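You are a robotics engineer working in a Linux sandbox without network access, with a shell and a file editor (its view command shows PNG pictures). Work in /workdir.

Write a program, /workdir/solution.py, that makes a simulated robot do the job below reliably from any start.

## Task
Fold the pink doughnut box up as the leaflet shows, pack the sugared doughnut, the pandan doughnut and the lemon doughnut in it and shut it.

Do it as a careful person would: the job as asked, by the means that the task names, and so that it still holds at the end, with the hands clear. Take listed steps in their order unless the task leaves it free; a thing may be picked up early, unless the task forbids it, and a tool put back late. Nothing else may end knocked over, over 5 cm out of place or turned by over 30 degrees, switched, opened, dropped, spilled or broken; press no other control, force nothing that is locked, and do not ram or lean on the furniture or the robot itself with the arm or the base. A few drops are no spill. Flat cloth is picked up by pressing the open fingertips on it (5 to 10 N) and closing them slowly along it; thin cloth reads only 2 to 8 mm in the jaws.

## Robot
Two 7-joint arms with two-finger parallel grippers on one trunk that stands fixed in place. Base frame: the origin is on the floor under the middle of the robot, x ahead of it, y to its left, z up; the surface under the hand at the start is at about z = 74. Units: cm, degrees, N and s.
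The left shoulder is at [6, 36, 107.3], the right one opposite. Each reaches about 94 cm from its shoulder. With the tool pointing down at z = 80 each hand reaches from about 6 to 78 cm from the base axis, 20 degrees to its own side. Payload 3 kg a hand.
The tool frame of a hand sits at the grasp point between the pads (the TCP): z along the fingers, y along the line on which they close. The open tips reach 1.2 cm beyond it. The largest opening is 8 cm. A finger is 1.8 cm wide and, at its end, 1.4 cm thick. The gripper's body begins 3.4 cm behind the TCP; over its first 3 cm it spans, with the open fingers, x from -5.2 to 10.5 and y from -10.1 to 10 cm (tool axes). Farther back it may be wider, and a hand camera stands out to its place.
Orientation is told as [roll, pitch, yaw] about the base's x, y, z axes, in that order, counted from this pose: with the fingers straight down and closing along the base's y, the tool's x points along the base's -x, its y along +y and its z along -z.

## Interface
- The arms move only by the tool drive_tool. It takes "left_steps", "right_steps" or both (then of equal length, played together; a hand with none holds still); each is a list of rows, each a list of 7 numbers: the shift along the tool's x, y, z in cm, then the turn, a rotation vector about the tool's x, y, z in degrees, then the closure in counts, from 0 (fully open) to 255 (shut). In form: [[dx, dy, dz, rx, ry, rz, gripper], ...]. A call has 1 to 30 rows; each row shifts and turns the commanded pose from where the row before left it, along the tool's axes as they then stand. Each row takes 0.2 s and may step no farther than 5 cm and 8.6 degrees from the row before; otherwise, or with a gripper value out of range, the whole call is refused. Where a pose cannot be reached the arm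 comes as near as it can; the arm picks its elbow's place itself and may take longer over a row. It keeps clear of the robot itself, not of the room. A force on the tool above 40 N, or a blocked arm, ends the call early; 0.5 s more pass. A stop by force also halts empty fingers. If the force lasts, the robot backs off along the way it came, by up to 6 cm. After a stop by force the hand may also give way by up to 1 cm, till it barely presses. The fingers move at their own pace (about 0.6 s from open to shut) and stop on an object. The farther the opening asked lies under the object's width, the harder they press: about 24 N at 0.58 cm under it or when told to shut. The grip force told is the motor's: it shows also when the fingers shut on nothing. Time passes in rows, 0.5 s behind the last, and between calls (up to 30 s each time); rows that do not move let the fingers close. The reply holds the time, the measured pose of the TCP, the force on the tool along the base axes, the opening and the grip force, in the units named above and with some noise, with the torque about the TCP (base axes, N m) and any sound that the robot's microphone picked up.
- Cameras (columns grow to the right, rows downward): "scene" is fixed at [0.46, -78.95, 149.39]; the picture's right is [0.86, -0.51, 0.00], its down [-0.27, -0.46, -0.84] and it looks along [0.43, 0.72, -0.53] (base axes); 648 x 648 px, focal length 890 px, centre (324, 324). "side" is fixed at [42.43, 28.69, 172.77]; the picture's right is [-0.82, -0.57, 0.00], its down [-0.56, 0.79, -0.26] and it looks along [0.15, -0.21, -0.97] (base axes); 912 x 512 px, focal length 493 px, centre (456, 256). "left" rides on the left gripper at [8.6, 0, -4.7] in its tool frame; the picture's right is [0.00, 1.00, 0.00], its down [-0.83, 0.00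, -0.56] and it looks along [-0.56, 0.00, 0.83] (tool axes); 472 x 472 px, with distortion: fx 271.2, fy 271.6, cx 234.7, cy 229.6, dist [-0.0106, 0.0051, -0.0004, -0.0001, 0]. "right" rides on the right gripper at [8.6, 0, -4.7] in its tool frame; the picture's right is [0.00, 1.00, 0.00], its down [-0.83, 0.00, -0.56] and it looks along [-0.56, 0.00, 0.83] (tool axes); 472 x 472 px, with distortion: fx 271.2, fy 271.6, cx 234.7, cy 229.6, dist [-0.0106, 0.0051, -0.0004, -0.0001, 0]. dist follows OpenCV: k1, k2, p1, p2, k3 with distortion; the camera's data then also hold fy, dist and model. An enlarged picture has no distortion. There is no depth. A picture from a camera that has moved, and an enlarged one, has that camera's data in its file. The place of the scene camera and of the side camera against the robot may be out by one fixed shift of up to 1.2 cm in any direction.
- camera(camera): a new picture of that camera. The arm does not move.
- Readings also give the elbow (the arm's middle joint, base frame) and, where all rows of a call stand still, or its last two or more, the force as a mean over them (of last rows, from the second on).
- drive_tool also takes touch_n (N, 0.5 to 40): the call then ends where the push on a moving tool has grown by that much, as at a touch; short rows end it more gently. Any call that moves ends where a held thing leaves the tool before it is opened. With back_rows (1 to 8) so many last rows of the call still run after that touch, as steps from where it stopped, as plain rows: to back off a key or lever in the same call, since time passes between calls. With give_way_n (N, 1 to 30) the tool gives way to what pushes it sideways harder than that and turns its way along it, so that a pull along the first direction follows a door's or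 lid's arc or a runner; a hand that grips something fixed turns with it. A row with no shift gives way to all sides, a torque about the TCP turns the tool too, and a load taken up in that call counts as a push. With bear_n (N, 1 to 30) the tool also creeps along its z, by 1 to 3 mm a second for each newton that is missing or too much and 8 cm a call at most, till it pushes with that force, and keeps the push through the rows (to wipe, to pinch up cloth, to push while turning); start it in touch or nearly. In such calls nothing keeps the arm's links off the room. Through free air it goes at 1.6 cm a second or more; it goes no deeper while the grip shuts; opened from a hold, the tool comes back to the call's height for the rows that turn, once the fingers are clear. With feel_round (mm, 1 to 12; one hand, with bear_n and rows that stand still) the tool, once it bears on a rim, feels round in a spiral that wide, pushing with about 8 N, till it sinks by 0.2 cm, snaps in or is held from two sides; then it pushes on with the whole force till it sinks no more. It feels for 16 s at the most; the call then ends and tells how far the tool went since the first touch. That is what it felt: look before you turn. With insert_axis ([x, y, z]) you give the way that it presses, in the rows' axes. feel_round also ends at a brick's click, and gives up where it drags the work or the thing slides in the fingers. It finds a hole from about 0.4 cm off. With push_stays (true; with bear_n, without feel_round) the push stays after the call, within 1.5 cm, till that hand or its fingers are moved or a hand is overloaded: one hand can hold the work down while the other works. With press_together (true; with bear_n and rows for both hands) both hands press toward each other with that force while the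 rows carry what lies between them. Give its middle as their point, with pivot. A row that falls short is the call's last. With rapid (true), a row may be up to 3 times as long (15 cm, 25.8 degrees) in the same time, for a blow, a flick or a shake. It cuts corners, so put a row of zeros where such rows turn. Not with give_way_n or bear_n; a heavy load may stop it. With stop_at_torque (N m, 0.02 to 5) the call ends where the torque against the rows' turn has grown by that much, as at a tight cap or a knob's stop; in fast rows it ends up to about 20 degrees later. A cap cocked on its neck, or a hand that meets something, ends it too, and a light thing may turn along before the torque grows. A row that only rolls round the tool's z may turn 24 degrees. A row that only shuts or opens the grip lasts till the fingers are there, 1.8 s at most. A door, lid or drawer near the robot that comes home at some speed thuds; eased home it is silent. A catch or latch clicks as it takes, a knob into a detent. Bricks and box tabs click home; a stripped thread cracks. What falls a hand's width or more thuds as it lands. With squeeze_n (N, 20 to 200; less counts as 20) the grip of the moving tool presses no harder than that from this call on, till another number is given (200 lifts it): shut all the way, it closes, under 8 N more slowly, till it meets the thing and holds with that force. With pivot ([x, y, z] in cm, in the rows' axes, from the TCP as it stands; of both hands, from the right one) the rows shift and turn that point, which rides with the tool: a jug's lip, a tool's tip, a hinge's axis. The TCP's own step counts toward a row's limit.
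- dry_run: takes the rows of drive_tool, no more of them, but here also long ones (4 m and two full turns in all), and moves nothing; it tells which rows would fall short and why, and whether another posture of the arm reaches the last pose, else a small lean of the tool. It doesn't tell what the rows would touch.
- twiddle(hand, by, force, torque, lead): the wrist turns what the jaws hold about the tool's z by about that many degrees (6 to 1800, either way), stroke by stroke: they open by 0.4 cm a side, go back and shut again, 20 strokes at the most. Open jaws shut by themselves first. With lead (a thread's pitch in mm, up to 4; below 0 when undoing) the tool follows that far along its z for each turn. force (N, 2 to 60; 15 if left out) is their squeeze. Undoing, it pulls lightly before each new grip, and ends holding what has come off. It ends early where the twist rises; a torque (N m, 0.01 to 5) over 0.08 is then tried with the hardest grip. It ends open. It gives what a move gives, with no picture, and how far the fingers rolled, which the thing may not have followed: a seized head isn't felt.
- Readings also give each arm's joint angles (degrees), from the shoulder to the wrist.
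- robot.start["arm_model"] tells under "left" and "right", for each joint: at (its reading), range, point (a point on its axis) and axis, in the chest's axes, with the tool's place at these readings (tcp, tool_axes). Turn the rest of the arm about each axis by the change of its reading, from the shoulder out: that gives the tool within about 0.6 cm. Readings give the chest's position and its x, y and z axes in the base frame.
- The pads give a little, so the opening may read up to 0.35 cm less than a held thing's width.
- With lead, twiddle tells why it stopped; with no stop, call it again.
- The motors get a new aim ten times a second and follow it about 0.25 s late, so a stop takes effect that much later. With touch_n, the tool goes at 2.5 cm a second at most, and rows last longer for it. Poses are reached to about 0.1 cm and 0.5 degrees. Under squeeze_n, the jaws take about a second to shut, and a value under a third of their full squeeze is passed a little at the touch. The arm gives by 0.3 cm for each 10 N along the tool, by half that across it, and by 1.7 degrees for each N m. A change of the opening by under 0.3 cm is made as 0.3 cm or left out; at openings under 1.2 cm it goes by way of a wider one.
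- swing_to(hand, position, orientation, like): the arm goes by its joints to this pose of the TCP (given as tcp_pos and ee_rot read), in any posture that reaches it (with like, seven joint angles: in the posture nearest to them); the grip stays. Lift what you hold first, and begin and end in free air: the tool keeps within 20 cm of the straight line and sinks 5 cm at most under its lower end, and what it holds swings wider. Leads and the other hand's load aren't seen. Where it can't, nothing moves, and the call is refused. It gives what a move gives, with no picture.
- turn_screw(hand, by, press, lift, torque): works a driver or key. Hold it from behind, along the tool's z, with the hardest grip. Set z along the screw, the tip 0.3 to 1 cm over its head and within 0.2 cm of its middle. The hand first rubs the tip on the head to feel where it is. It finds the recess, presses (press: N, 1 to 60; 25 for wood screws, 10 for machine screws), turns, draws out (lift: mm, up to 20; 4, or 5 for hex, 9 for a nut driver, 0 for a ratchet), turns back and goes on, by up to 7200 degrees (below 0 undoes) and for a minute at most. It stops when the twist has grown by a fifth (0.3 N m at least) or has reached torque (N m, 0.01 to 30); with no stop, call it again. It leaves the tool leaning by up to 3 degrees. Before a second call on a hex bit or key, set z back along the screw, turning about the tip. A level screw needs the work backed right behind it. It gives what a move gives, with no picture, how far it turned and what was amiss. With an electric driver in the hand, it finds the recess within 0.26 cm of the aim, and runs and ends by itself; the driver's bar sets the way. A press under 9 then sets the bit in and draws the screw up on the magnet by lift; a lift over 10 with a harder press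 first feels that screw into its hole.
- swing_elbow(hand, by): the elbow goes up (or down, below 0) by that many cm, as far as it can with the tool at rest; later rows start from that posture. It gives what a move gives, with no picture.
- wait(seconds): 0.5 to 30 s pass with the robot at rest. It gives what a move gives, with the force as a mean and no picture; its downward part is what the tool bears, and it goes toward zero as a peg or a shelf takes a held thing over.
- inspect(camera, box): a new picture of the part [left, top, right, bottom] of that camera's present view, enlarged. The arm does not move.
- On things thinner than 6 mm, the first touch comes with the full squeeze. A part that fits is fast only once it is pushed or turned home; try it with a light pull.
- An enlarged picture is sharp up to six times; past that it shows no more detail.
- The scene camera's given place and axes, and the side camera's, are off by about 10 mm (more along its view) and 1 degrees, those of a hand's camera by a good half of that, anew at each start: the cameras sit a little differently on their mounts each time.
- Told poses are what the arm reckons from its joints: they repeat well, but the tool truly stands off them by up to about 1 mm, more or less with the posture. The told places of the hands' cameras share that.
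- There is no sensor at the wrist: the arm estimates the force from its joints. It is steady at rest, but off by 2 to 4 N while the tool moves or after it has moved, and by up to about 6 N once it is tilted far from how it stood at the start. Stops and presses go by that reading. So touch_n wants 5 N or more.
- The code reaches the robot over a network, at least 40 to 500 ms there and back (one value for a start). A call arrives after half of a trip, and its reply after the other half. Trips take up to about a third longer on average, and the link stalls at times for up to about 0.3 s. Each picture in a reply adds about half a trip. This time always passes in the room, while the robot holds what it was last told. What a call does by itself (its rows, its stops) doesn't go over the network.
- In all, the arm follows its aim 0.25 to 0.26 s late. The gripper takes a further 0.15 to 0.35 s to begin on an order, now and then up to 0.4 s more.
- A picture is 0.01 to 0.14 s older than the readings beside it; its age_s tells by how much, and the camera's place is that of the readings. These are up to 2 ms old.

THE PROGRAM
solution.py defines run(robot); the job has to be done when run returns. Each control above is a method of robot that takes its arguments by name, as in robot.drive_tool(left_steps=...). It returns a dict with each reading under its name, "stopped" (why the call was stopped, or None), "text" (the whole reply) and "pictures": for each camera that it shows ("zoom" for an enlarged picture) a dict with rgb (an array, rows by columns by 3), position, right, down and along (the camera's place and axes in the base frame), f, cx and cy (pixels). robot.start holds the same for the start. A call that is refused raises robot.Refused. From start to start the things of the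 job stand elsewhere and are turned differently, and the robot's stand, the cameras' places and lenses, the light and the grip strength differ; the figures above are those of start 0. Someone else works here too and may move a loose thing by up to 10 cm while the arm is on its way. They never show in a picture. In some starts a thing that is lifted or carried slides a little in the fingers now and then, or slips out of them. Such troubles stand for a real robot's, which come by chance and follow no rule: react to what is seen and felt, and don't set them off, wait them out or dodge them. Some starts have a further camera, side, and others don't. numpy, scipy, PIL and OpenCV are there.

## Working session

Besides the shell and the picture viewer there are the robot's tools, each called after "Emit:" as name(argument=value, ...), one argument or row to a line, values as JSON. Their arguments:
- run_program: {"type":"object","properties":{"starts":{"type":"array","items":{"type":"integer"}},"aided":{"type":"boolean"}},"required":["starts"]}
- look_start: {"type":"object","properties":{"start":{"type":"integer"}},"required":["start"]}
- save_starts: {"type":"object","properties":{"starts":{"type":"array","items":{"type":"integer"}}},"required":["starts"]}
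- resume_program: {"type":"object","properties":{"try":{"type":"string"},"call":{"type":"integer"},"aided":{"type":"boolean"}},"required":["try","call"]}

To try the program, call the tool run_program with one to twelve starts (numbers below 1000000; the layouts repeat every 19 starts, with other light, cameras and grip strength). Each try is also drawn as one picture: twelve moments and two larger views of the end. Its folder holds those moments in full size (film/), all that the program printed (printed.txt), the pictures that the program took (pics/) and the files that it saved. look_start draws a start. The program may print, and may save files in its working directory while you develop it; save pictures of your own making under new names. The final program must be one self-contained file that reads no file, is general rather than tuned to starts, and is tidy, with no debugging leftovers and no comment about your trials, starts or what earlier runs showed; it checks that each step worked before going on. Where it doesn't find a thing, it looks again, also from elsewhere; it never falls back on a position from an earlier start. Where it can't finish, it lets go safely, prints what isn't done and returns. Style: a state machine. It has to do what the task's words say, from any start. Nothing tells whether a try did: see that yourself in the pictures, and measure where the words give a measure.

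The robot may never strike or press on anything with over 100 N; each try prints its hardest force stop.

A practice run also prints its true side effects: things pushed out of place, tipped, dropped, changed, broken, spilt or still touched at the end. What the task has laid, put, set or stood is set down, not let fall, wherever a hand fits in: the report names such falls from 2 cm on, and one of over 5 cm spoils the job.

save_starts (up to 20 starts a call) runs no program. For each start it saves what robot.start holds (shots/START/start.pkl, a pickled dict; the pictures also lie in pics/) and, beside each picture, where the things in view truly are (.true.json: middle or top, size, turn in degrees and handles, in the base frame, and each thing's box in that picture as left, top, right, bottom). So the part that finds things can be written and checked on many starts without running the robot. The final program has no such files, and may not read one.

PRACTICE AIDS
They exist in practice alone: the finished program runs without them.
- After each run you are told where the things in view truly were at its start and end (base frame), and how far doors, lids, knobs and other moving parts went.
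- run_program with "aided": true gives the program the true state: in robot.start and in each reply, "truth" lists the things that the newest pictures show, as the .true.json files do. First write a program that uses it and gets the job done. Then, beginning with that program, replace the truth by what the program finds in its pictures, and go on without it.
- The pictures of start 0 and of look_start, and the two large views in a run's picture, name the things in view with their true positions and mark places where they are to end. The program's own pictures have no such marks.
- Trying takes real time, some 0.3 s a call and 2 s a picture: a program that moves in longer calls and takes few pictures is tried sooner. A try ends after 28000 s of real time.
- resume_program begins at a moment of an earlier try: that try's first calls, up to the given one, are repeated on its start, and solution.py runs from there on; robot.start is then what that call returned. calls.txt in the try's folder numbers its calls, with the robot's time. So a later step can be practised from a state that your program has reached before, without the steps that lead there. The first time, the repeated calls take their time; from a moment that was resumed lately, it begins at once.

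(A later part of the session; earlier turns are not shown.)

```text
truly, at the start (base frame, cm): pink doughnut box middle [44.9, 26.6, 74.1], turned -117.0 degrees; sugared doughnut middle [47.6, -18.9, 76.3], turned 41.0 degrees; pink doughnut box inside top [45.3, 26.4, 74.3], turned -117.0 degrees; pandan doughnut middle [41.9, -12.3, 76.3], turned 41.0 degrees; lemon doughnut middle [36.1, -5.6, 76.3], turned 41.0 degrees; yellow t-shirt middle [72.0, -32.1, 77.6], its own corners (two of the hem, then the upper outer ends) [[80.0, -32.2, 74.2], [72.7, -33.2, 74.2], [67.3, -22.9, 74.1], [77.5, -40.5, 74.1]], the middle of its top edge [63.7, -30.8, 74.5], 19% lying open; pink doughnut box front wall middle [37.0, 30.6, 74.1], turned to 0.0 degrees (shut 90.0, open 0.0); pink doughnut box left front ear middle [42.9, 42.2, 74.1], turned to -0.0 degrees (shut 90.0, open 0.0); pink doughnut box left outer wall middle [51.2, 39.2, 74.1], turned to -0.0 degrees (shut 90.0, open 0.0); pink doughnut box back wall middle [52.9, 22.6, 74.1], turned to -0.0 degrees (shut 90.0, open 0.0); pink doughnut box right front ear middle [31.3, 18.9, 74.1], turned to -0.0 degrees (shut 90.0, open 0.0); pink doughnut box left wall top middle [52.8, 42.4, 74.1], turned to 0.0 degrees (shut 90.0, open 0.0); pink doughnut box right outer wall middle [38.6, 14.0, 74.1], turned to -0.0 degrees (shut 90.0, open 0.0); pink doughnut box left back ear middle [58.6, 34.3, 74.1], turned to 0.0 degrees (shut 90.0, open 0.0); serving board middle [41.9, -12.3, 74.6], turned 41.0 degrees; pink doughnut box right back ear middle [46.9, 11.1, 74.1], turned to 0.0 degrees (shut 90.0, open 0.0)
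truly, at the end (base frame, cm): pink doughnut box middle [49.8, 20.2, 74.1], turned -90.0 degrees; sugared doughnut middle [51.1, 20.2, 75.4], turned 39.0 degrees; pink doughnut box inside top [50.2, 20.2, 74.3], turned -90.0 degrees; pandan doughnut middle [47.8, 24.4, 75.4], turned 36.0 degrees; lemon doughnut middle [47.8, 16.0, 75.4], turned 37.0 degrees; pink doughnut box left wall top middle [49.9, 30.7, 80.7], turned to 81.6 degrees (shut 90.0, open 0.0); pink doughnut box right wall top middle [49.8, 9.7, 80.7], turned to 87.8 degrees (shut 90.0, open 0.0); pink doughnut box right front ear middle [46.6, 9.7, 77.3], turned to 89.6 degrees (shut 90.0, open 0.0); pink doughnut box left front ear middle [46.7, 30.7, 77.3], turned to 89.5 degrees (shut 90.0, open 0.0); pink doughnut box left lid wing middle [50.0, 29.9, 78.0], turned to 89.1 degrees (shut 90.0, open 0.0); pink doughnut box right lid wing middle [49.9, 10.6, 78.0], turned to 93.9 degrees (shut 90.0, open 0.0); pink doughnut box right outer wall middle [49.8, 9.3, 77.4], turned to 89.6 degrees (shut 90.0, open 0.0); pink doughnut box left outer wall middle [49.9, 31.0, 77.4], turned to 89.6 degrees (shut 90.0, open 0.0); pink doughnut box left inner wall middle [49.9, 30.3, 77.6], turned to 97.7 degrees (shut 90.0, open 0.0); pink doughnut box right inner wall middle [49.8, 10.0, 77.5], turned to 91.6 degrees (shut 90.0, open 0.0); pink doughnut box right back ear middle [52.9, 9.7, 77.2], turned to 89.5 degrees (shut 90.0, open 0.0)
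truly, parts that move: pink doughnut box front wall turns from 90 (shut) to 0 (open) degrees: 0 at the start, 0 to 144.6 on the way, 89.2 at the end; pink doughnut box left front ear turns from 90 (shut) to 0 (open) degrees: -0 at the start, -18.8 to 154.8 on the way, 89.5 at the end; pink doughnut box left outer wall turns from 90 (shut) to 0 (open) degrees: -0 at the start, -0 to 90.4 on the way, 89.6 at the end; pink doughnut box back wall turns from 90 (shut) to 0 (open) degrees: -0 at the start, -0 to 146.1 on the way, 91.2 at the end; pink doughnut box right front ear turns from 90 (shut) to 0 (open) degrees: -0 at the start, -18.8 to 157.2 on the way, 89.6 at the end; pink doughnut box left wall top turns from 90 (shut) to 0 (open) degrees: 0 at the start, 0 to 99 on the way, 81.6 at the end; pink doughnut box right outer wall turns from 90 (shut) to 0 (open) degrees: -0 at the start, -1.8 to 90.5 on the way, 89.6 at the end; pink doughnut box left back ear turns from 90 (shut) to 0 (open) degrees: 0 at the start, -23.5 to 139.2 on the way, 89.5 at the end
The box is folded, packed and shut.

start 397: the program ran to its end; ended at 1236 s after 450 calls; force stops 0; side effects: none; picture: runs/085_start397/film.png
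truly, at the start (base frame, cm): pink doughnut box middle [44.7, 18.7, 74.1], turned -126.0 degrees; sugared doughnut middle [38.6, -14.2, 76.3], turned -109.0 degrees; pink doughnut box inside top [45.0, 18.5, 74.3], turned -126.0 degrees; pandan doughnut middle [46.9, -17.1, 76.3], turned -109.0 degrees; lemon doughnut middle [55.2, -20.0, 76.3], turned -109.0 degrees; pink doughnut box left outer wall middle [53.1, 30.1, 74.1], turned to -0.0 degrees (shut 90.0, open 0.0); pink doughnut box left front ear middle [45.4, 34.4, 74.1], turned to -0.0 degrees (shut 90.0, open 0.0); pink doughnut box left wall top middle [55.2, 32.9, 74.1], turned to 0.0 degrees (shut 90.0, open 0.0); pink doughnut box left back ear middle [59.5, 24.0, 74.1], turned to 0.0 degrees (shut 90.0, open 0.0); pink doughnut box front wall middle [37.6, 24.0, 74.1], turned to 0.0 degrees (shut 90.0, open 0.0); pink doughnut box back wall middle [51.9, 13.4, 74.1], turned to -0.0 degrees (shut 90.0, open 0.0); pink doughnut box left inner wall middle [57.3, 35.8, 74.1], turned to 0.0 degrees (shut 90.0, open 0.0); pink doughnut box left lid wing middle [66.1, 18.0, 74.1], turned to 0.0 degrees (shut 90.0, open 0.0); pink doughnut box lid middle [58.9, 8.2, 74.1], turned to -0.0 degrees (shut 90.0, open 0.0); serving board middle [46.9, -17.1, 74.6], turned -109.0 degrees; yellow t-shirt middle [77.0, -37.1, 77.6], its own corners (two of the hem, then the upper outer ends) [[85.0, -37.2, 74.2], [77.8, -38.2, 74.2], [72.3, -27.9, 74.1], [82.5, -45.5, 74.1]], the middle of its top edge [68.7, -35.8, 74.5], 19% lying open
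truly, at the end (base frame, cm): pink doughnut box middle [49.5, 20.6, 74.1], turned -87.0 degrees; sugared doughnut middle [50.7, 20.7, 75.4], turned -106.0 degrees; pink doughnut box inside top [49.9, 20.6, 74.3], turned -87.0 degrees; pandan doughnut middle [47.2, 24.8, 75.4], turned -106.0 degrees; lemon doughnut middle [47.6, 16.6, 75.4], turned -106.0 degrees; pink doughnut box left wall top middle [49.0, 31.1, 80.7], turned to 81.1 degrees (shut 90.0, open 0.0); pink doughnut box right wall top middle [50.0, 10.1, 80.7], turned to 87.3 degrees (shut 90.0, open 0.0); pink doughnut box right front ear middle [46.8, 10.0, 77.3], turned to 89.9 degrees (shut 90.0, open 0.0); pink doughnut box left lid wing middle [49.1, 30.2, 78.1], turned to 90.8 degrees (shut 90.0, open 0.0); pink doughnut box right lid wing middle [50.0, 11.0, 78.1], turned to 93.2 degrees (shut 90.0, open 0.0); pink doughnut box left front ear middle [45.8, 30.9, 77.3], turned to 89.5 degrees (shut 90.0, open 0.0); pink doughnut box right outer wall middle [50.0, 9.7, 77.4], turned to 89.6 degrees (shut 90.0, open 0.0); pink doughnut box left outer wall middle [49.0, 31.4, 77.4], turned to 89.6 degrees (shut 90.0, open 0.0); pink doughnut box left inner wall middle [49.0, 30.7, 77.6], turned to 98.2 degrees (shut 90.0, open 0.0); pink doughnut box right inner wall middle [50.0, 10.5, 77.5], turned to 92.0 degrees (shut 90.0, open 0.0); pink doughnut box left back ear middle [52.1, 31.2, 77.2], turned to 89.5 degrees (shut 90.0, open 0.0)
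truly, parts that move: pink doughnut box left outer wall turns from 90 (shut) to 0 (open) degrees: -0 at the start, -0 to 90.5 on the way, 89.6 at the end; pink doughnut box left front ear turns from 90 (shut) to 0 (open) degrees: -0 at the start, -21.8 to 160.9 on the way, 89.5 at the end; pink doughnut box left wall top turns from 90 (shut) to 0 (open) degrees: 0 at the start, 0 to 99.2 on the way, 81.1 at the end; pink doughnut box left back ear turns from 90 (shut) to 0 (open) degrees: 0 at the start, -26.1 to 136.2 on the way, 89.5 at the end; pink doughnut box front wall turns from 90 (shut) to 0 (open) degrees: 0 at the start, 0 to 144.3 on the way, 89.2 at the end; pink doughnut box back wall turns from 90 (shut) to 0 (open) degrees: -0 at the start, -0 to 146.9 on the way, 91.2 at the end; pink doughnut box left inner wall turns from 90 (shut) to 0 (open) degrees: 0 at the start, 0 to 111 on the way, 98.2 at the end; pink doughnut box left lid wing turns from 90 (shut) to 0 (open) degrees: 0 at the start, 0 to 152 on the way, 90.8 at the end
The box is folded, packed and shut.

start 380: the program ran to its end; ended at 1135 s after 411 calls; force stops 1, the hardest at 40 N; side effects: none; picture: runs/085_start380/film.png
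truly, at the start (base frame, cm): pink doughnut box middle [52.3, 26.1, 74.1], turned -143.0 degrees; sugared doughnut middle [53.8, -22.0, 76.3], turned -67.0 degrees; pink doughnut box inside top [52.6, 25.8, 74.3], turned -143.0 degrees; pandan doughnut middle [61.8, -18.5, 76.3], turned -67.0 degrees; lemon doughnut middle [69.9, -15.0, 76.3], turned -67.0 degrees; serving board middle [61.8, -18.5, 74.6], turned -67.0 degrees; yellow t-shirt middle [77.0, -42.1, 77.6], its own corners (two of the hem, then the upper outer ends) [[85.0, -42.2, 74.2], [77.8, -43.2, 74.2], [72.3, -32.9, 74.1], [82.5, -50.5, 74.1]], the middle of its top edge [68.7, -40.8, 74.5], 19% lying open; pink doughnut box front wall middle [47.0, 33.2, 74.1], turned to 0.0 degrees (shut 90.0, open 0.0); pink doughnut box back wall middle [57.6, 18.9, 74.1], turned to -0.0 degrees (shut 90.0, open 0.0); pink doughnut box right outer wall middle [41.0, 17.7, 74.1], turned to -0.0 degrees (shut 90.0, open 0.0); pink doughnut box right front ear middle [36.7, 25.4, 74.1], turned to -0.0 degrees (shut 90.0, open 0.0); pink doughnut box right back ear middle [47.1, 11.3, 74.1], turned to 0.0 degrees (shut 90.0, open 0.0); pink doughnut box left outer wall middle [63.7, 34.5, 74.1], turned to -0.0 degrees (shut 90.0, open 0.0); pink doughnut box right wall top middle [38.1, 15.6, 74.1], turned to 0.0 degrees (shut 90.0, open 0.0); pink doughnut box left front ear middle [57.5, 40.9, 74.1], turned to -0.0 degrees (shut 90.0, open 0.0); pink doughnut box left back ear middle [68.0, 26.8, 74.1], turned to 0.0 degrees (shut 90.0, open 0.0)
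truly, at the end (base frame, cm): pink doughnut box middle [51.0, 20.0, 74.1], turned -89.0 degrees; sugared doughnut middle [52.4, 20.1, 75.4], turned -68.0 degrees; pink doughnut box inside top [51.4, 20.0, 74.3], turned -89.0 degrees; pandan doughnut middle [49.0, 24.3, 75.4], turned -70.0 degrees; lemon doughnut middle [49.0, 15.9, 75.4], turned -69.0 degrees; pink doughnut box left wall top middle [50.9, 30.6, 80.7], turned to 80.8 degrees (shut 90.0, open 0.0); pink doughnut box right wall top middle [51.1, 9.5, 80.7], turned to 81.8 degrees (shut 90.0, open 0.0); pink doughnut box left lid wing middle [51.0, 29.6, 78.1], turned to 93.5 degrees (shut 90.0, open 0.0); pink doughnut box right front ear middle [47.9, 9.5, 77.3], turned to 89.6 degrees (shut 90.0, open 0.0); pink doughnut box left front ear middle [47.7, 30.5, 77.3], turned to 89.5 degrees (shut 90.0, open 0.0); pink doughnut box right lid wing middle [51.2, 10.4, 78.1], turned to 92.3 degrees (shut 90.0, open 0.0); pink doughnut box left outer wall middle [50.9, 30.9, 77.4], turned to 89.6 degrees (shut 90.0, open 0.0); pink doughnut box right outer wall middle [51.1, 9.2, 77.4], turned to 89.6 degrees (shut 90.0, open 0.0); pink doughnut box left inner wall middle [50.9, 30.2, 77.6], turned to 98.5 degrees (shut 90.0, open 0.0); pink doughnut box right inner wall middle [51.1, 9.9, 77.6], turned to 97.5 degrees (shut 90.0, open 0.0); pink doughnut box left back ear middle [54.0, 30.6, 77.2], turned to 89.5 degrees (shut 90.0, open 0.0)
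truly, parts that move: pink doughnut box front wall turns from 90 (shut) to 0 (open) degrees: 0 at the start, 0 to 145.9 on the way, 89.2 at the end; pink doughnut box back wall turns from 90 (shut) to 0 (open) degrees: -0 at the start, -0 to 146.3 on the way, 91.2 at the end; pink doughnut box right outer wall turns from 90 (shut) to 0 (open) degrees: -0 at the start, -0.6 to 90.4 on the way, 89.6 at the end; pink doughnut box right front ear turns from 90 (shut) to 0 (open) degrees: -0 at the start, -22.4 to 159.9 on the way, 89.6 at the end; pink doughnut box right back ear turns from 90 (shut) to 0 (open) degrees: 0 at the start, -24 to 138.3 on the way, 89.5 at the end; pink doughnut box left outer wall turns from 90 (shut) to 0 (open) degrees: -0 at the start, -0 to 90.4 on the way, 89.6 at the end; pink doughnut box right wall top turns from 90 (shut) to 0 (open) degrees: 0 at the start, -0.6 to 99.5 on the way, 81.8 at the end; pink doughnut box left front ear turns from 90 (shut) to 0 (open) degrees: -0 at the start, -22.4 to 155.2 on the way, 89.5 at the end
The box is folded, packed and shut.

start 382: the program ran to its end; ended at 1211 s after 473 calls; force stops 0; side effects: none; picture: runs/085_start382/film.png
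truly, at the start (base frame, cm): pink doughnut box middle [40.0, 4.5, 74.1], turned -85.0 degrees; sugared doughnut middle [48.2, -31.3, 76.3], turned -24.0 degrees; pink doughnut box inside top [40.4, 4.6, 74.3], turned -85.0 degrees; pandan doughnut middle [51.8, -23.3, 76.3], turned -24.0 degrees; lemon doughnut middle [55.5, -15.3, 76.3], turned -24.0 degrees; serving board middle [51.8, -23.3, 74.6], turned -24.0 degrees; pink doughnut box right inner wall middle [42.0, -16.6, 74.1], turned to 0.0 degrees (shut 90.0, open 0.0); yellow t-shirt middle [72.0, -47.2, 77.6], its own corners (two of the hem, then the upper outer ends) [[80.0, -47.2, 74.2], [72.7, -48.3, 74.2], [67.3, -38.0, 74.1], [77.5, -55.5, 74.1]], the middle of its top edge [63.7, -45.9, 74.5], 19% lying open; pink doughnut box back wall middle [48.9, 5.4, 74.1], turned to -0.0 degrees (shut 90.0, open 0.0); pink doughnut box right wall top middle [41.7, -13.1, 74.1], turned to 0.0 degrees (shut 90.0, open 0.0); pink doughnut box front wall middle [31.1, 3.7, 74.1], turned to 0.0 degrees (shut 90.0, open 0.0); pink doughnut box left outer wall middle [38.7, 18.6, 74.1], turned to -0.0 degrees (shut 90.0, open 0.0); pink doughnut box right outer wall middle [41.3, -9.5, 74.1], turned to -0.0 degrees (shut 90.0, open 0.0); pink doughnut box left back ear middle [47.5, 18.3, 74.1], turned to 0.0 degrees (shut 90.0, open 0.0); pink doughnut box left front ear middle [30.0, 16.6, 74.1], turned to -0.0 degrees (shut 90.0, open 0.0); pink doughnut box right back ear middle [49.9, -7.6, 74.1], turned to 0.0 degrees (shut 90.0, open 0.0)
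truly, at the end (base frame, cm): pink doughnut box middle [50.5, 20.1, 74.1], turned -90.0 degrees; sugared doughnut middle [51.8, 20.1, 75.4], turned -28.0 degrees; pink doughnut box inside top [50.9, 20.1, 74.3], turned -90.0 degrees; pandan doughnut middle [48.7, 24.4, 75.4], turned -27.0 degrees; lemon doughnut middle [48.4, 16.0, 75.4], turned -28.0 degrees; pink doughnut box left wall top middle [50.6, 30.6, 80.7], turned to 88.7 degrees (shut 90.0, open 0.0); pink doughnut box right wall top middle [50.5, 9.6, 80.7], turned to 82.1 degrees (shut 90.0, open 0.0); pink doughnut box left front ear middle [47.4, 30.6, 77.3], turned to 89.5 degrees (shut 90.0, open 0.0); pink doughnut box left lid wing middle [50.7, 29.8, 78.0], turned to 90.6 degrees (shut 90.0, open 0.0); pink doughnut box right front ear middle [47.3, 9.6, 77.3], turned to 89.5 degrees (shut 90.0, open 0.0); pink doughnut box right lid wing middle [50.6, 10.4, 78.0], turned to 91.1 degrees (shut 90.0, open 0.0); pink doughnut box left outer wall middle [50.6, 30.9, 77.4], turned to 89.6 degrees (shut 90.0, open 0.0); pink doughnut box right outer wall middle [50.5, 9.2, 77.4], turned to 89.6 degrees (shut 90.0, open 0.0); pink doughnut box right inner wall middle [50.5, 10.0, 77.5], turned to 97.2 degrees (shut 90.0, open 0.0); pink doughnut box left inner wall middle [50.6, 30.2, 77.5], turned to 90.7 degrees (shut 90.0, open 0.0); pink doughnut box left back ear middle [53.6, 30.6, 77.2], turned to 89.5 degrees (shut 90.0, open 0.0)
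truly, parts that move: pink doughnut box right inner wall turns from 90 (shut) to 0 (open) degrees: 0 at the start, 0 to 109.5 on the way, 97.2 at the end; pink doughnut box back wall turns from 90 (shut) to 0 (open) degrees: -0 at the start, -0 to 146 on the way, 91.2 at the end; pink doughnut box right wall top turns from 90 (shut) to 0 (open) degrees: 0 at the start, -0.6 to 99.5 on the way, 82.1 at the end; pink doughnut box front wall turns from 90 (shut) to 0 (open) degrees: 0 at the start, 0 to 144.8 on the way, 89.2 at the end; pink doughnut box left outer wall turns from 90 (shut) to 0 (open) degrees: -0 at the start, -0 to 90.4 on the way, 89.6 at the end; pink doughnut box right outer wall turns from 90 (shut) to 0 (open) degrees: -0 at the start, -1.2 to 90.4 on the way, 89.6 at the end; pink doughnut box left back ear turns from 90 (shut) to 0 (open) degrees: 0 at the start, -23.2 to 127.6 on the way, 89.5 at the end; pink doughnut box left front ear turns from 90 (shut) to 0 (open) degrees: -0 at the start, -19.3 to 158.8 on the way, 89.5 at the end
front_wall: a pose is out of reach
The box is folded, packed and shut.

start 387: the program ran to its end; ended at 1381 s after 500 calls; force stops 0; side effects: none; picture: runs/085_start387/film.png
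truly, at the start (base frame, cm): pink doughnut box middle [53.9, 27.4, 74.1], turned -67.0 degrees; sugared doughnut middle [64.9, -3.0, 76.3], turned 83.0 degrees; pink doughnut box inside top [54.2, 27.5, 74.3], turned -67.0 degrees; pandan doughnut middle [56.1, -1.9, 76.3], turned 83.0 degrees; lemon doughnut middle [47.4, -0.9, 76.3], turned 83.0 degrees; pink doughnut box left outer wall middle [48.3, 40.3, 74.1], turned to -0.0 degrees (shut 90.0, open 0.0); pink doughnut box left front ear middle [40.7, 35.8, 74.1], turned to -0.0 degrees (shut 90.0, open 0.0); pink doughnut box front wall middle [45.7, 23.8, 74.1], turned to 0.0 degrees (shut 90.0, open 0.0); serving board middle [56.1, -1.9, 74.6], turned 83.0 degrees; pink doughnut box left wall top middle [46.8, 43.6, 74.1], turned to 0.0 degrees (shut 90.0, open 0.0); pink doughnut box left back ear middle [56.7, 42.8, 74.1], turned to 0.0 degrees (shut 90.0, open 0.0); pink doughnut box back wall middle [62.1, 30.9, 74.1], turned to -0.0 degrees (shut 90.0, open 0.0); pink doughnut box left inner wall middle [45.4, 46.8, 74.1], turned to 0.0 degrees (shut 90.0, open 0.0); pink doughnut box left lid wing middle [65.3, 45.5, 74.1], turned to 0.0 degrees (shut 90.0, open 0.0); pink doughnut box right front ear middle [51.0, 12.0, 74.1], turned to -0.0 degrees (shut 90.0, open 0.0); pink doughnut box lid middle [70.1, 34.4, 74.1], turned to -0.0 degrees (shut 90.0, open 0.0)
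truly, at the end (base frame, cm): pink doughnut box middle [49.7, 22.2, 74.1], turned -89.0 degrees; sugared doughnut middle [51.1, 22.2, 75.4], turned 82.0 degrees; pink doughnut box inside top [50.1, 22.2, 74.3], turned -89.0 degrees; pandan doughnut middle [47.8, 26.3, 75.4], turned 64.0 degrees; lemon doughnut middle [47.9, 18.0, 75.4], turned 43.0 degrees; pink doughnut box left wall top middle [49.6, 32.7, 80.7], turned to 80.9 degrees (shut 90.0, open 0.0); pink doughnut box right wall top middle [49.8, 11.7, 80.7], turned to 82.8 degrees (shut 90.0, open 0.0); pink doughnut box left front ear middle [46.4, 32.7, 77.3], turned to 89.5 degrees (shut 90.0, open 0.0); pink doughnut box left lid wing middle [49.7, 31.8, 78.0], turned to 91.8 degrees (shut 90.0, open 0.0); pink doughnut box right front ear middle [46.6, 11.6, 77.3], turned to 89.5 degrees (shut 90.0, open 0.0); pink doughnut box left outer wall middle [49.6, 33.0, 77.4], turned to 89.6 degrees (shut 90.0, open 0.0); pink doughnut box right lid wing middle [49.9, 12.5, 78.0], turned to 91.3 degrees (shut 90.0, open 0.0); pink doughnut box left inner wall middle [49.6, 32.3, 77.6], turned to 98.4 degrees (shut 90.0, open 0.0); pink doughnut box right outer wall middle [49.8, 11.3, 77.4], turned to 89.6 degrees (shut 90.0, open 0.0); pink doughnut box right inner wall middle [49.8, 12.0, 77.5], turned to 96.5 degrees (shut 90.0, open 0.0); pink doughnut box left back ear middle [52.7, 32.7, 77.2], turned to 89.5 degrees (shut 90.0, open 0.0)
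truly, parts that move: pink doughnut box left outer wall turns from 90 (shut) to 0 (open) degrees: -0 at the start, -0 to 90.5 on the way, 89.6 at the end; pink doughnut box left front ear turns from 90 (shut) to 0 (open) degrees: -0 at the start, -21.4 to 157.5 on the way, 89.5 at the end; pink doughnut box front wall turns from 90 (shut) to 0 (open) degrees: 0 at the start, 0 to 144.1 on the way, 89.2 at the end; pink doughnut box left wall top turns from 90 (shut) to 0 (open) degrees: 0 at the start, 0 to 99.2 on the way, 80.9 at the end; pink doughnut box left back ear turns from 90 (shut) to 0 (open) degrees: 0 at the start, -25.3 to 139.6 on the way, 89.5 at the end; pink doughnut box back wall turns from 90 (shut) to 0 (open) degrees: -0 at the start, -0 to 146.7 on the way, 91.2 at the end; pink doughnut box left inner wall turns from 90 (shut) to 0 (open) degrees: 0 at the start, 0 to 111 on the way, 98.4 at the end; pink doughnut box left lid wing turns from 90 (shut) to 0 (open) degrees: 0 at the start, 0 to 153.6 on the way, 91.8 at the end
The box is folded, packed and shut.

start 389: the program ran to its end; ended at 1131 s after 443 calls; force stops 1, the hardest at 40 N; side effects: none; picture: runs/085_start389/film.png
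truly, at the start (base frame, cm): pink doughnut box middle [59.2, 24.7, 74.1], turned -126.0 degrees; sugared doughnut middle [70.5, -20.0, 76.3], turned 60.0 degrees; pink doughnut box inside top [59.5, 24.5, 74.3], turned -126.0 degrees; pandan doughnut middle [62.9, -15.5, 76.3], turned 60.0 degrees; lemon doughnut middle [55.4, -11.1, 76.3], turned 60.0 degrees; pink doughnut box front wall middle [52.0, 29.9, 74.1], turned to 0.0 degrees (shut 90.0, open 0.0); pink doughnut box right front ear middle [44.5, 19.3, 74.1], turned to -0.0 degrees (shut 90.0, open 0.0); serving board middle [62.9, -15.5, 74.6], turned 60.0 degrees; pink doughnut box right outer wall middle [50.9, 13.3, 74.1], turned to -0.0 degrees (shut 90.0, open 0.0); pink doughnut box right wall top middle [48.8, 10.4, 74.1], turned to 0.0 degrees (shut 90.0, open 0.0); pink doughnut box left front ear middle [59.7, 40.4, 74.1], turned to -0.0 degrees (shut 90.0, open 0.0); pink doughnut box right inner wall middle [46.8, 7.5, 74.1], turned to 0.0 degrees (shut 90.0, open 0.0); pink doughnut box back wall middle [66.4, 19.5, 74.1], turned to -0.0 degrees (shut 90.0, open 0.0); pink doughnut box left outer wall middle [67.4, 36.1, 74.1], turned to -0.0 degrees (shut 90.0, open 0.0); pink doughnut box right back ear middle [58.7, 9.0, 74.1], turned to 0.0 degrees (shut 90.0, open 0.0); yellow t-shirt middle [87.0, -37.1, 77.6], its own corners (two of the hem, then the upper outer ends) [[95.0, -37.2, 74.2], [87.8, -38.2, 74.2], [82.3, -27.9, 74.1], [92.5, -45.5, 74.1]], the middle of its top edge [78.7, -35.8, 74.5], 19% lying open
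truly, at the end (base frame, cm): pink doughnut box middle [49.9, 20.3, 74.1], turned -90.0 degrees; sugared doughnut middle [51.3, 20.4, 75.4], turned 60.0 degrees; pink doughnut box inside top [50.3, 20.3, 74.3], turned -90.0 degrees; pandan doughnut middle [47.8, 24.6, 75.4], turned 60.0 degrees; lemon doughnut middle [47.5, 16.3, 75.4], turned 66.0 degrees; pink doughnut box left wall top middle [49.8, 30.8, 80.7], turned to 88.1 degrees (shut 90.0, open 0.0); pink doughnut box right wall top middle [50.0, 9.7, 80.7], turned to 82.0 degrees (shut 90.0, open 0.0); pink doughnut box left lid wing middle [49.9, 30.0, 78.1], turned to 90.3 degrees (shut 90.0, open 0.0); pink doughnut box left front ear middle [46.6, 30.8, 77.3], turned to 89.5 degrees (shut 90.0, open 0.0); pink doughnut box right front ear middle [46.8, 9.7, 77.3], turned to 89.5 degrees (shut 90.0, open 0.0); pink doughnut box right lid wing middle [50.1, 10.7, 78.1], turned to 93.1 degrees (shut 90.0, open 0.0); pink doughnut box left outer wall middle [49.8, 31.1, 77.4], turned to 89.6 degrees (shut 90.0, open 0.0); pink doughnut box right outer wall middle [50.0, 9.4, 77.4], turned to 89.6 degrees (shut 90.0, open 0.0); pink doughnut box left inner wall middle [49.8, 30.4, 77.5], turned to 91.2 degrees (shut 90.0, open 0.0); pink doughnut box right inner wall middle [50.0, 10.1, 77.5], turned to 97.3 degrees (shut 90.0, open 0.0); pink doughnut box left back ear middle [52.9, 30.8, 77.2], turned to 89.5 degrees (shut 90.0, open 0.0)
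truly, parts that move: pink doughnut box front wall turns from 90 (shut) to 0 (open) degrees: 0 at the start, 0 to 143.2 on the way, 89.2 at the end; pink doughnut box right front ear turns from 90 (shut) to 0 (open) degrees: -0 at the start, -18.8 to 158.4 on the way, 89.5 at the end; pink doughnut box right outer wall turns from 90 (shut) to 0 (open) degrees: -0 at the start, -0.6 to 90.4 on the way, 89.6 at the end; pink doughnut box right wall top turns from 90 (shut) to 0 (open) degrees: 0 at the start, -0.6 to 99.3 on the way, 82 at the end; pink doughnut box left front ear turns from 90 (shut) to 0 (open) degrees: -0 at the start, -18.8 to 158.5 on the way, 89.5 at the end; pink doughnut box right inner wall turns from 90 (shut) to 0 (open) degrees: 0 at the start, 0 to 109.9 on the way, 97.3 at the end; pink doughnut box back wall turns from 90 (shut) to 0 (open) degrees: -0 at the start, -0 to 146.2 on the way, 91.2 at the end; pink doughnut box left outer wall turns from 90 (shut) to 0 (open) degrees: -0 at the start, -0 to 90.4 on the way, 89.6 at the end
The box is folded, packed and shut.

start 394: the program ran to its end; ended at 1129 s after 420 calls; force stops 2, the hardest at 40 N; side effects: none; picture: runs/085_start394/film.png
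truly, at the start (base frame, cm): pink doughnut box middle [47.8, 14.0, 74.1], turned -30.0 degrees; sugared doughnut middle [40.4, -28.7, 76.3], turned -26.0 degrees; pink doughnut box inside top [48.0, 14.4, 74.3], turned -30.0 degrees; pandan doughnut middle [44.3, -20.8, 76.3], turned -26.0 degrees; lemon doughnut middle [48.1, -12.9, 76.3], turned -26.0 degrees; serving board middle [44.3, -20.8, 74.6], turned -26.0 degrees; pink doughnut box back wall middle [52.3, 21.7, 74.1], turned to -0.0 degrees (shut 90.0, open 0.0); pink doughnut box left back ear middle [41.0, 28.2, 74.1], turned to 0.0 degrees (shut 90.0, open 0.0); pink doughnut box lid middle [56.7, 29.2, 74.1], turned to -0.0 degrees (shut 90.0, open 0.0); pink doughnut box left outer wall middle [35.6, 21.1, 74.1], turned to -0.0 degrees (shut 90.0, open 0.0); pink doughnut box left lid wing middle [46.3, 35.4, 74.1], turned to 0.0 degrees (shut 90.0, open 0.0); pink doughnut box right back ear middle [63.4, 15.0, 74.1], turned to 0.0 degrees (shut 90.0, open 0.0); pink doughnut box front wall middle [43.3, 6.4, 74.1], turned to 0.0 degrees (shut 90.0, open 0.0); pink doughnut box left wall top middle [32.5, 23.0, 74.1], turned to -0.0 degrees (shut 90.0, open 0.0); pink doughnut box right outer wall middle [60.0, 6.9, 74.1], turned to -0.0 degrees (shut 90.0, open 0.0); pink doughnut box right lid wing middle [67.2, 23.1, 74.1], turned to 0.0 degrees (shut 90.0, open 0.0)
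truly, at the end (base frame, cm): pink doughnut box middle [51.1, 22.0, 74.1], turned -87.0 degrees; pink doughnut box inside top [51.5, 22.0, 74.3], turned -87.0 degrees; pandan doughnut middle [49.1, 25.9, 75.4], turned -25.0 degrees; lemon doughnut middle [49.4, 17.4, 75.4], turned -27.0 degrees; pink doughnut box left wall top middle [50.6, 32.5, 80.7], turned to 88.1 degrees (shut 90.0, open 0.0); pink doughnut box right wall top middle [51.6, 11.5, 80.7], turned to 83.1 degrees (shut 90.0, open 0.0); pink doughnut box left lid wing middle [50.7, 31.6, 78.0], turned to 91.8 degrees (shut 90.0, open 0.0); pink doughnut box left front ear middle [47.4, 32.3, 77.3], turned to 89.5 degrees (shut 90.0, open 0.0); pink doughnut box left outer wall middle [50.5, 32.8, 77.4], turned to 89.6 degrees (shut 90.0, open 0.0); pink doughnut box left inner wall middle [50.6, 32.1, 77.5], turned to 91.2 degrees (shut 90.0, open 0.0); pink doughnut box right front ear middle [48.4, 11.3, 77.3], turned to 89.5 degrees (shut 90.0, open 0.0); pink doughnut box right lid wing middle [51.7, 12.3, 78.0], turned to 89.1 degrees (shut 90.0, open 0.0); pink doughnut box right outer wall middle [51.6, 11.1, 77.4], turned to 89.6 degrees (shut 90.0, open 0.0); pink doughnut box right inner wall middle [51.6, 11.9, 77.5], turned to 96.2 degrees (shut 90.0, open 0.0); pink doughnut box left back ear middle [53.6, 32.6, 77.2], turned to 89.5 degrees (shut 90.0, open 0.0); pink doughnut box right back ear middle [54.7, 11.6, 77.2], turned to 89.5 degrees (shut 90.0, open 0.0)
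truly, parts that move: pink doughnut box back wall turns from 90 (shut) to 0 (open) degrees: -0 at the start, -0 to 145.7 on the way, 91.2 at the end; pink doughnut box left back ear turns from 90 (shut) to 0 (open) degrees: 0 at the start, -22.5 to 141.5 on the way, 89.5 at the end; pink doughnut box lid turns from 90 (shut) to 0 (open) degrees: -0 at the start, -71 to 91.3 on the way, 91.2 at the end; pink doughnut box left outer wall turns from 90 (shut) to 0 (open) degrees: -0 at the start, -0 to 90.4 on the way, 89.6 at the end; pink doughnut box left lid wing turns from 90 (shut) to 0 (open) degrees: 0 at the start, -1.2 to 155.2 on the way, 91.8 at the end; pink doughnut box right back ear turns from 90 (shut) to 0 (open) degrees: 0 at the start, -22.5 to 126.8 on the way, 89.5 at the end; pink doughnut box front wall turns from 90 (shut) to 0 (open) degrees: 0 at the start, 0 to 145.3 on the way, 89.2 at the end; pink doughnut box left wall top turns from 90 (shut) to 0 (open) degrees: -0 at the start, -0.1 to 99.3 on the way, 88.1 at the end
The box is folded, packed and shut.
```

View /workdir/runs/085_start392/film.png

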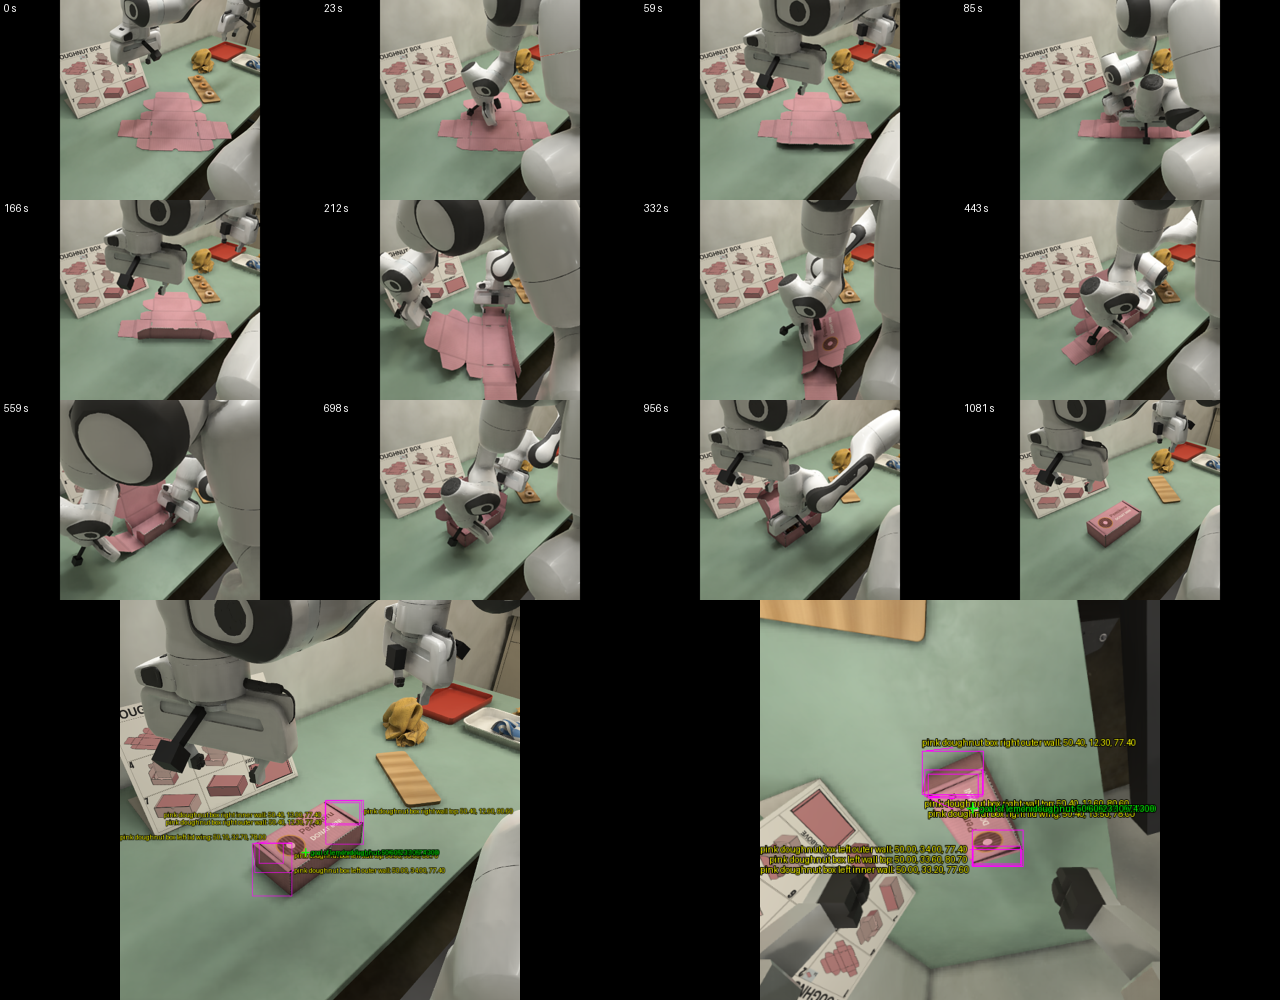

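```bash
cd /workdir; ls runs/085_start392 runs/085_start392/film; ls runs/085_start392/pics | tail -14; ls runs/085_start392/pics | wc -l; tail -5 runs/085_start392/calls.txt | cut -c1-300
```

```text
runs/085_start392:
calls.txt
film
film.png
pics
printed.txt
solution.py

runs/085_start392/film:
00_0s.png
01_23s.png
02_59s.png
03_85s.png
04_166s.png
05_212s.png
06_332s.png
07_443s.png
08_559s.png
09_698s.png
10_956s.png
11_1081s.png
435_left.json
435_left.png
437_left.json
437_left.png
438_right.json
438_right.png
441_left.json
441_left.png
447_left.json
447_left.png
462_left.json
462_left.png
463_right.json
463_right.png
144
411 1057.5 s drive_tool
412 1060.1 s drive_tool
413 1080.6 s wait
414 1080.7 s camera
415 1080.8 s camera
```

```bash
cd /workdir; cat > /tmp/ends.py <<'E'
import sys,glob,os,json,re,numpy as np,cv2
run=sys.argv[1]; tiles=[]
def crop(path,size=210):
    im=cv2.imread(path); f=im.astype(float)+4
    red=np.log(f[...,2]/f[...,1]); blue=np.log(f[...,0]/f[...,1])
    m=((red>.2)&(blue>-.08)&(red<.75)).astype(np.uint8); m=cv2.morphologyEx(m,cv2.MORPH_OPEN,np.ones((7,7)))
    n,l,st,c=cv2.connectedComponentsWithStats(m); i=1+np.argmax(st[1:,4]); x,y,w,h=st[i,:4]
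    r=max(w,h)*.62; cx,cy=x+w/2,y+h/2
    M=np.array([[size/2/r,0,size/2-cx*size/2/r],[0,size/2/r,size/2-cy*size/2/r]])
    return cv2.warpAffine(im,M,(size,size),flags=cv2.INTER_CUBIC)
for d in sorted(glob.glob(f'runs/{run}_start*')):
    L=sorted(glob.glob(d+'/pics/*_left.png'),key=lambda p:int(os.path.basename(p).split('_')[0]))
    R=sorted(glob.glob(d+'/pics/*_right.png'),key=lambda p:int(os.path.basename(p).split('_')[0]))
    t=np.hstack([crop(R[-2]),crop(L[-1]),crop(R[-1])]); cv2.putText(t,d[-3:],(3,16),0,.6,(0,0,255),2); tiles.append(t)
while len(tiles)%2: tiles.append(0*tiles[0])
cv2.imwrite(f'/tmp/ends_{run}.png',np.vstack([np.hstack(tiles[i:i+2]) for i in range(0,len(tiles),2)]))
E
python3 /tmp/ends.py 085
```

```text
(no output)
```

View /tmp/ends_085.png

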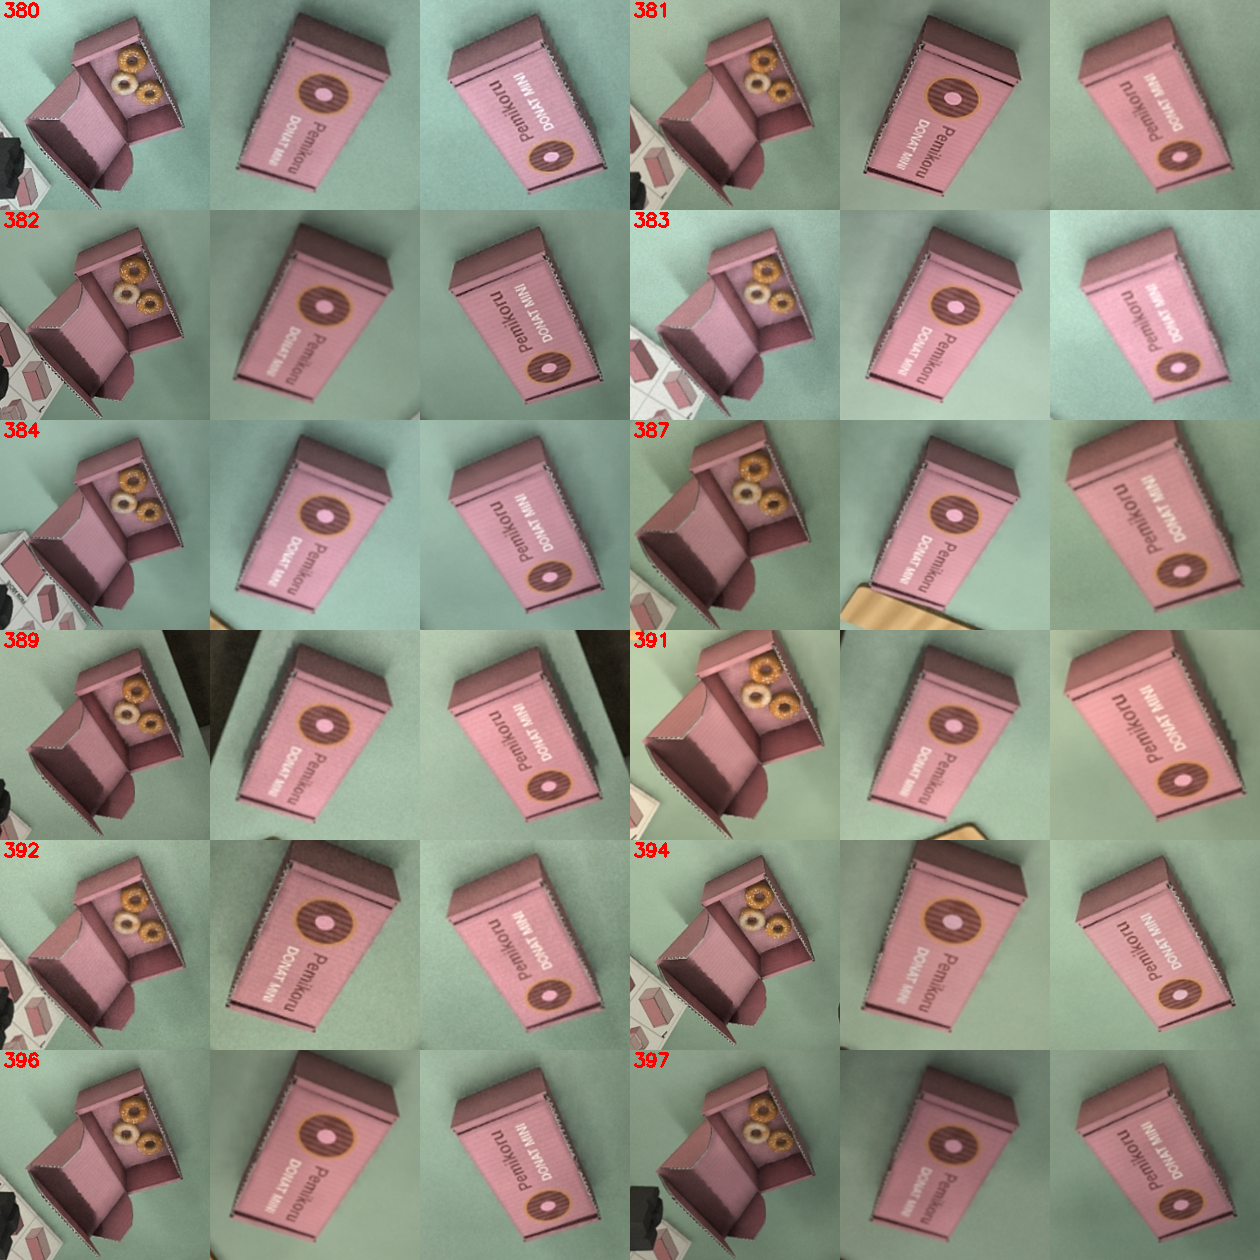

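```bash
cd /workdir; cat > /tmp/fin.py <<'E'
import sys,glob,os,numpy as np,cv2
run=sys.argv[1]; tiles=[]
def crop(path,size=310):
    im=cv2.imread(path); f=im.astype(float)+4
    red=np.log(f[...,2]/f[...,1]); blue=np.log(f[...,0]/f[...,1])
    m=((red>.22)&(blue>-.1)&(red<.8)).astype(np.uint8); m=cv2.morphologyEx(m,cv2.MORPH_OPEN,np.ones((9,9)))
    n,l,st,c=cv2.connectedComponentsWithStats(m); i=1+np.argmax(st[1:,4]); x,y,w,h=st[i,:4]
    r=max(w,h)*.65; cx,cy=x+w/2,y+h/2
    M=np.array([[size/2/r,0,size/2-cx*size/2/r],[0,size/2/r,size/2-cy*size/2/r]])
    return np.clip(255*(cv2.warpAffine(im,M,(size,size),flags=cv2.INTER_CUBIC)/255.)**.65,0,255).astype(np.uint8)
for d in sorted(glob.glob(f'runs/{run}_start*')):
    t=crop(sorted(glob.glob(d+'/film/11_*.png'))[0]); cv2.putText(t,d[-3:],(3,16),0,.6,(0,0,255),2); tiles.append(t)
while len(tiles)%4: tiles.append(0*tiles[0])
cv2.imwrite(f'/tmp/fin_{run}.png',np.vstack([np.hstack(tiles[i:i+4]) for i in range(0,len(tiles),4)]))
E
python3 /tmp/fin.py 085; for s in 381 382 383 384; do echo $s; cat runs/085_start$s/printed.txt; done; grep -n -v -E "drive_tool$|wait$|camera$" runs/085_start382/calls.txt | head -20
```

```text
381
side_wall left: the panel "left outer" stands at 51 degrees
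side_wall right: the panel "right outer" stands at 50 degrees
The box is folded, packed and shut.
382
front_wall: a pose is out of reach
The box is folded, packed and shut.
383
raise_front: the panel "front" stands at 1 degrees
raise_front: the panel "front" stands at 1 degrees
The box is folded, packed and shut.
384
pack pandan: the pandan doughnut is not in the box
The box is folded, packed and shut.
8:8 8.8 s swing_to
38:38 62.3 s swing_to
42:42 67.0 s swing_to
57:57 95.2 s swing_to
85:85 204.4 s swing_to
95:95 221.8 s swing_to
140:140 398.4 s swing_to
269:269 737.0 s swing_to
407:407 1063.1 s swing_to
```

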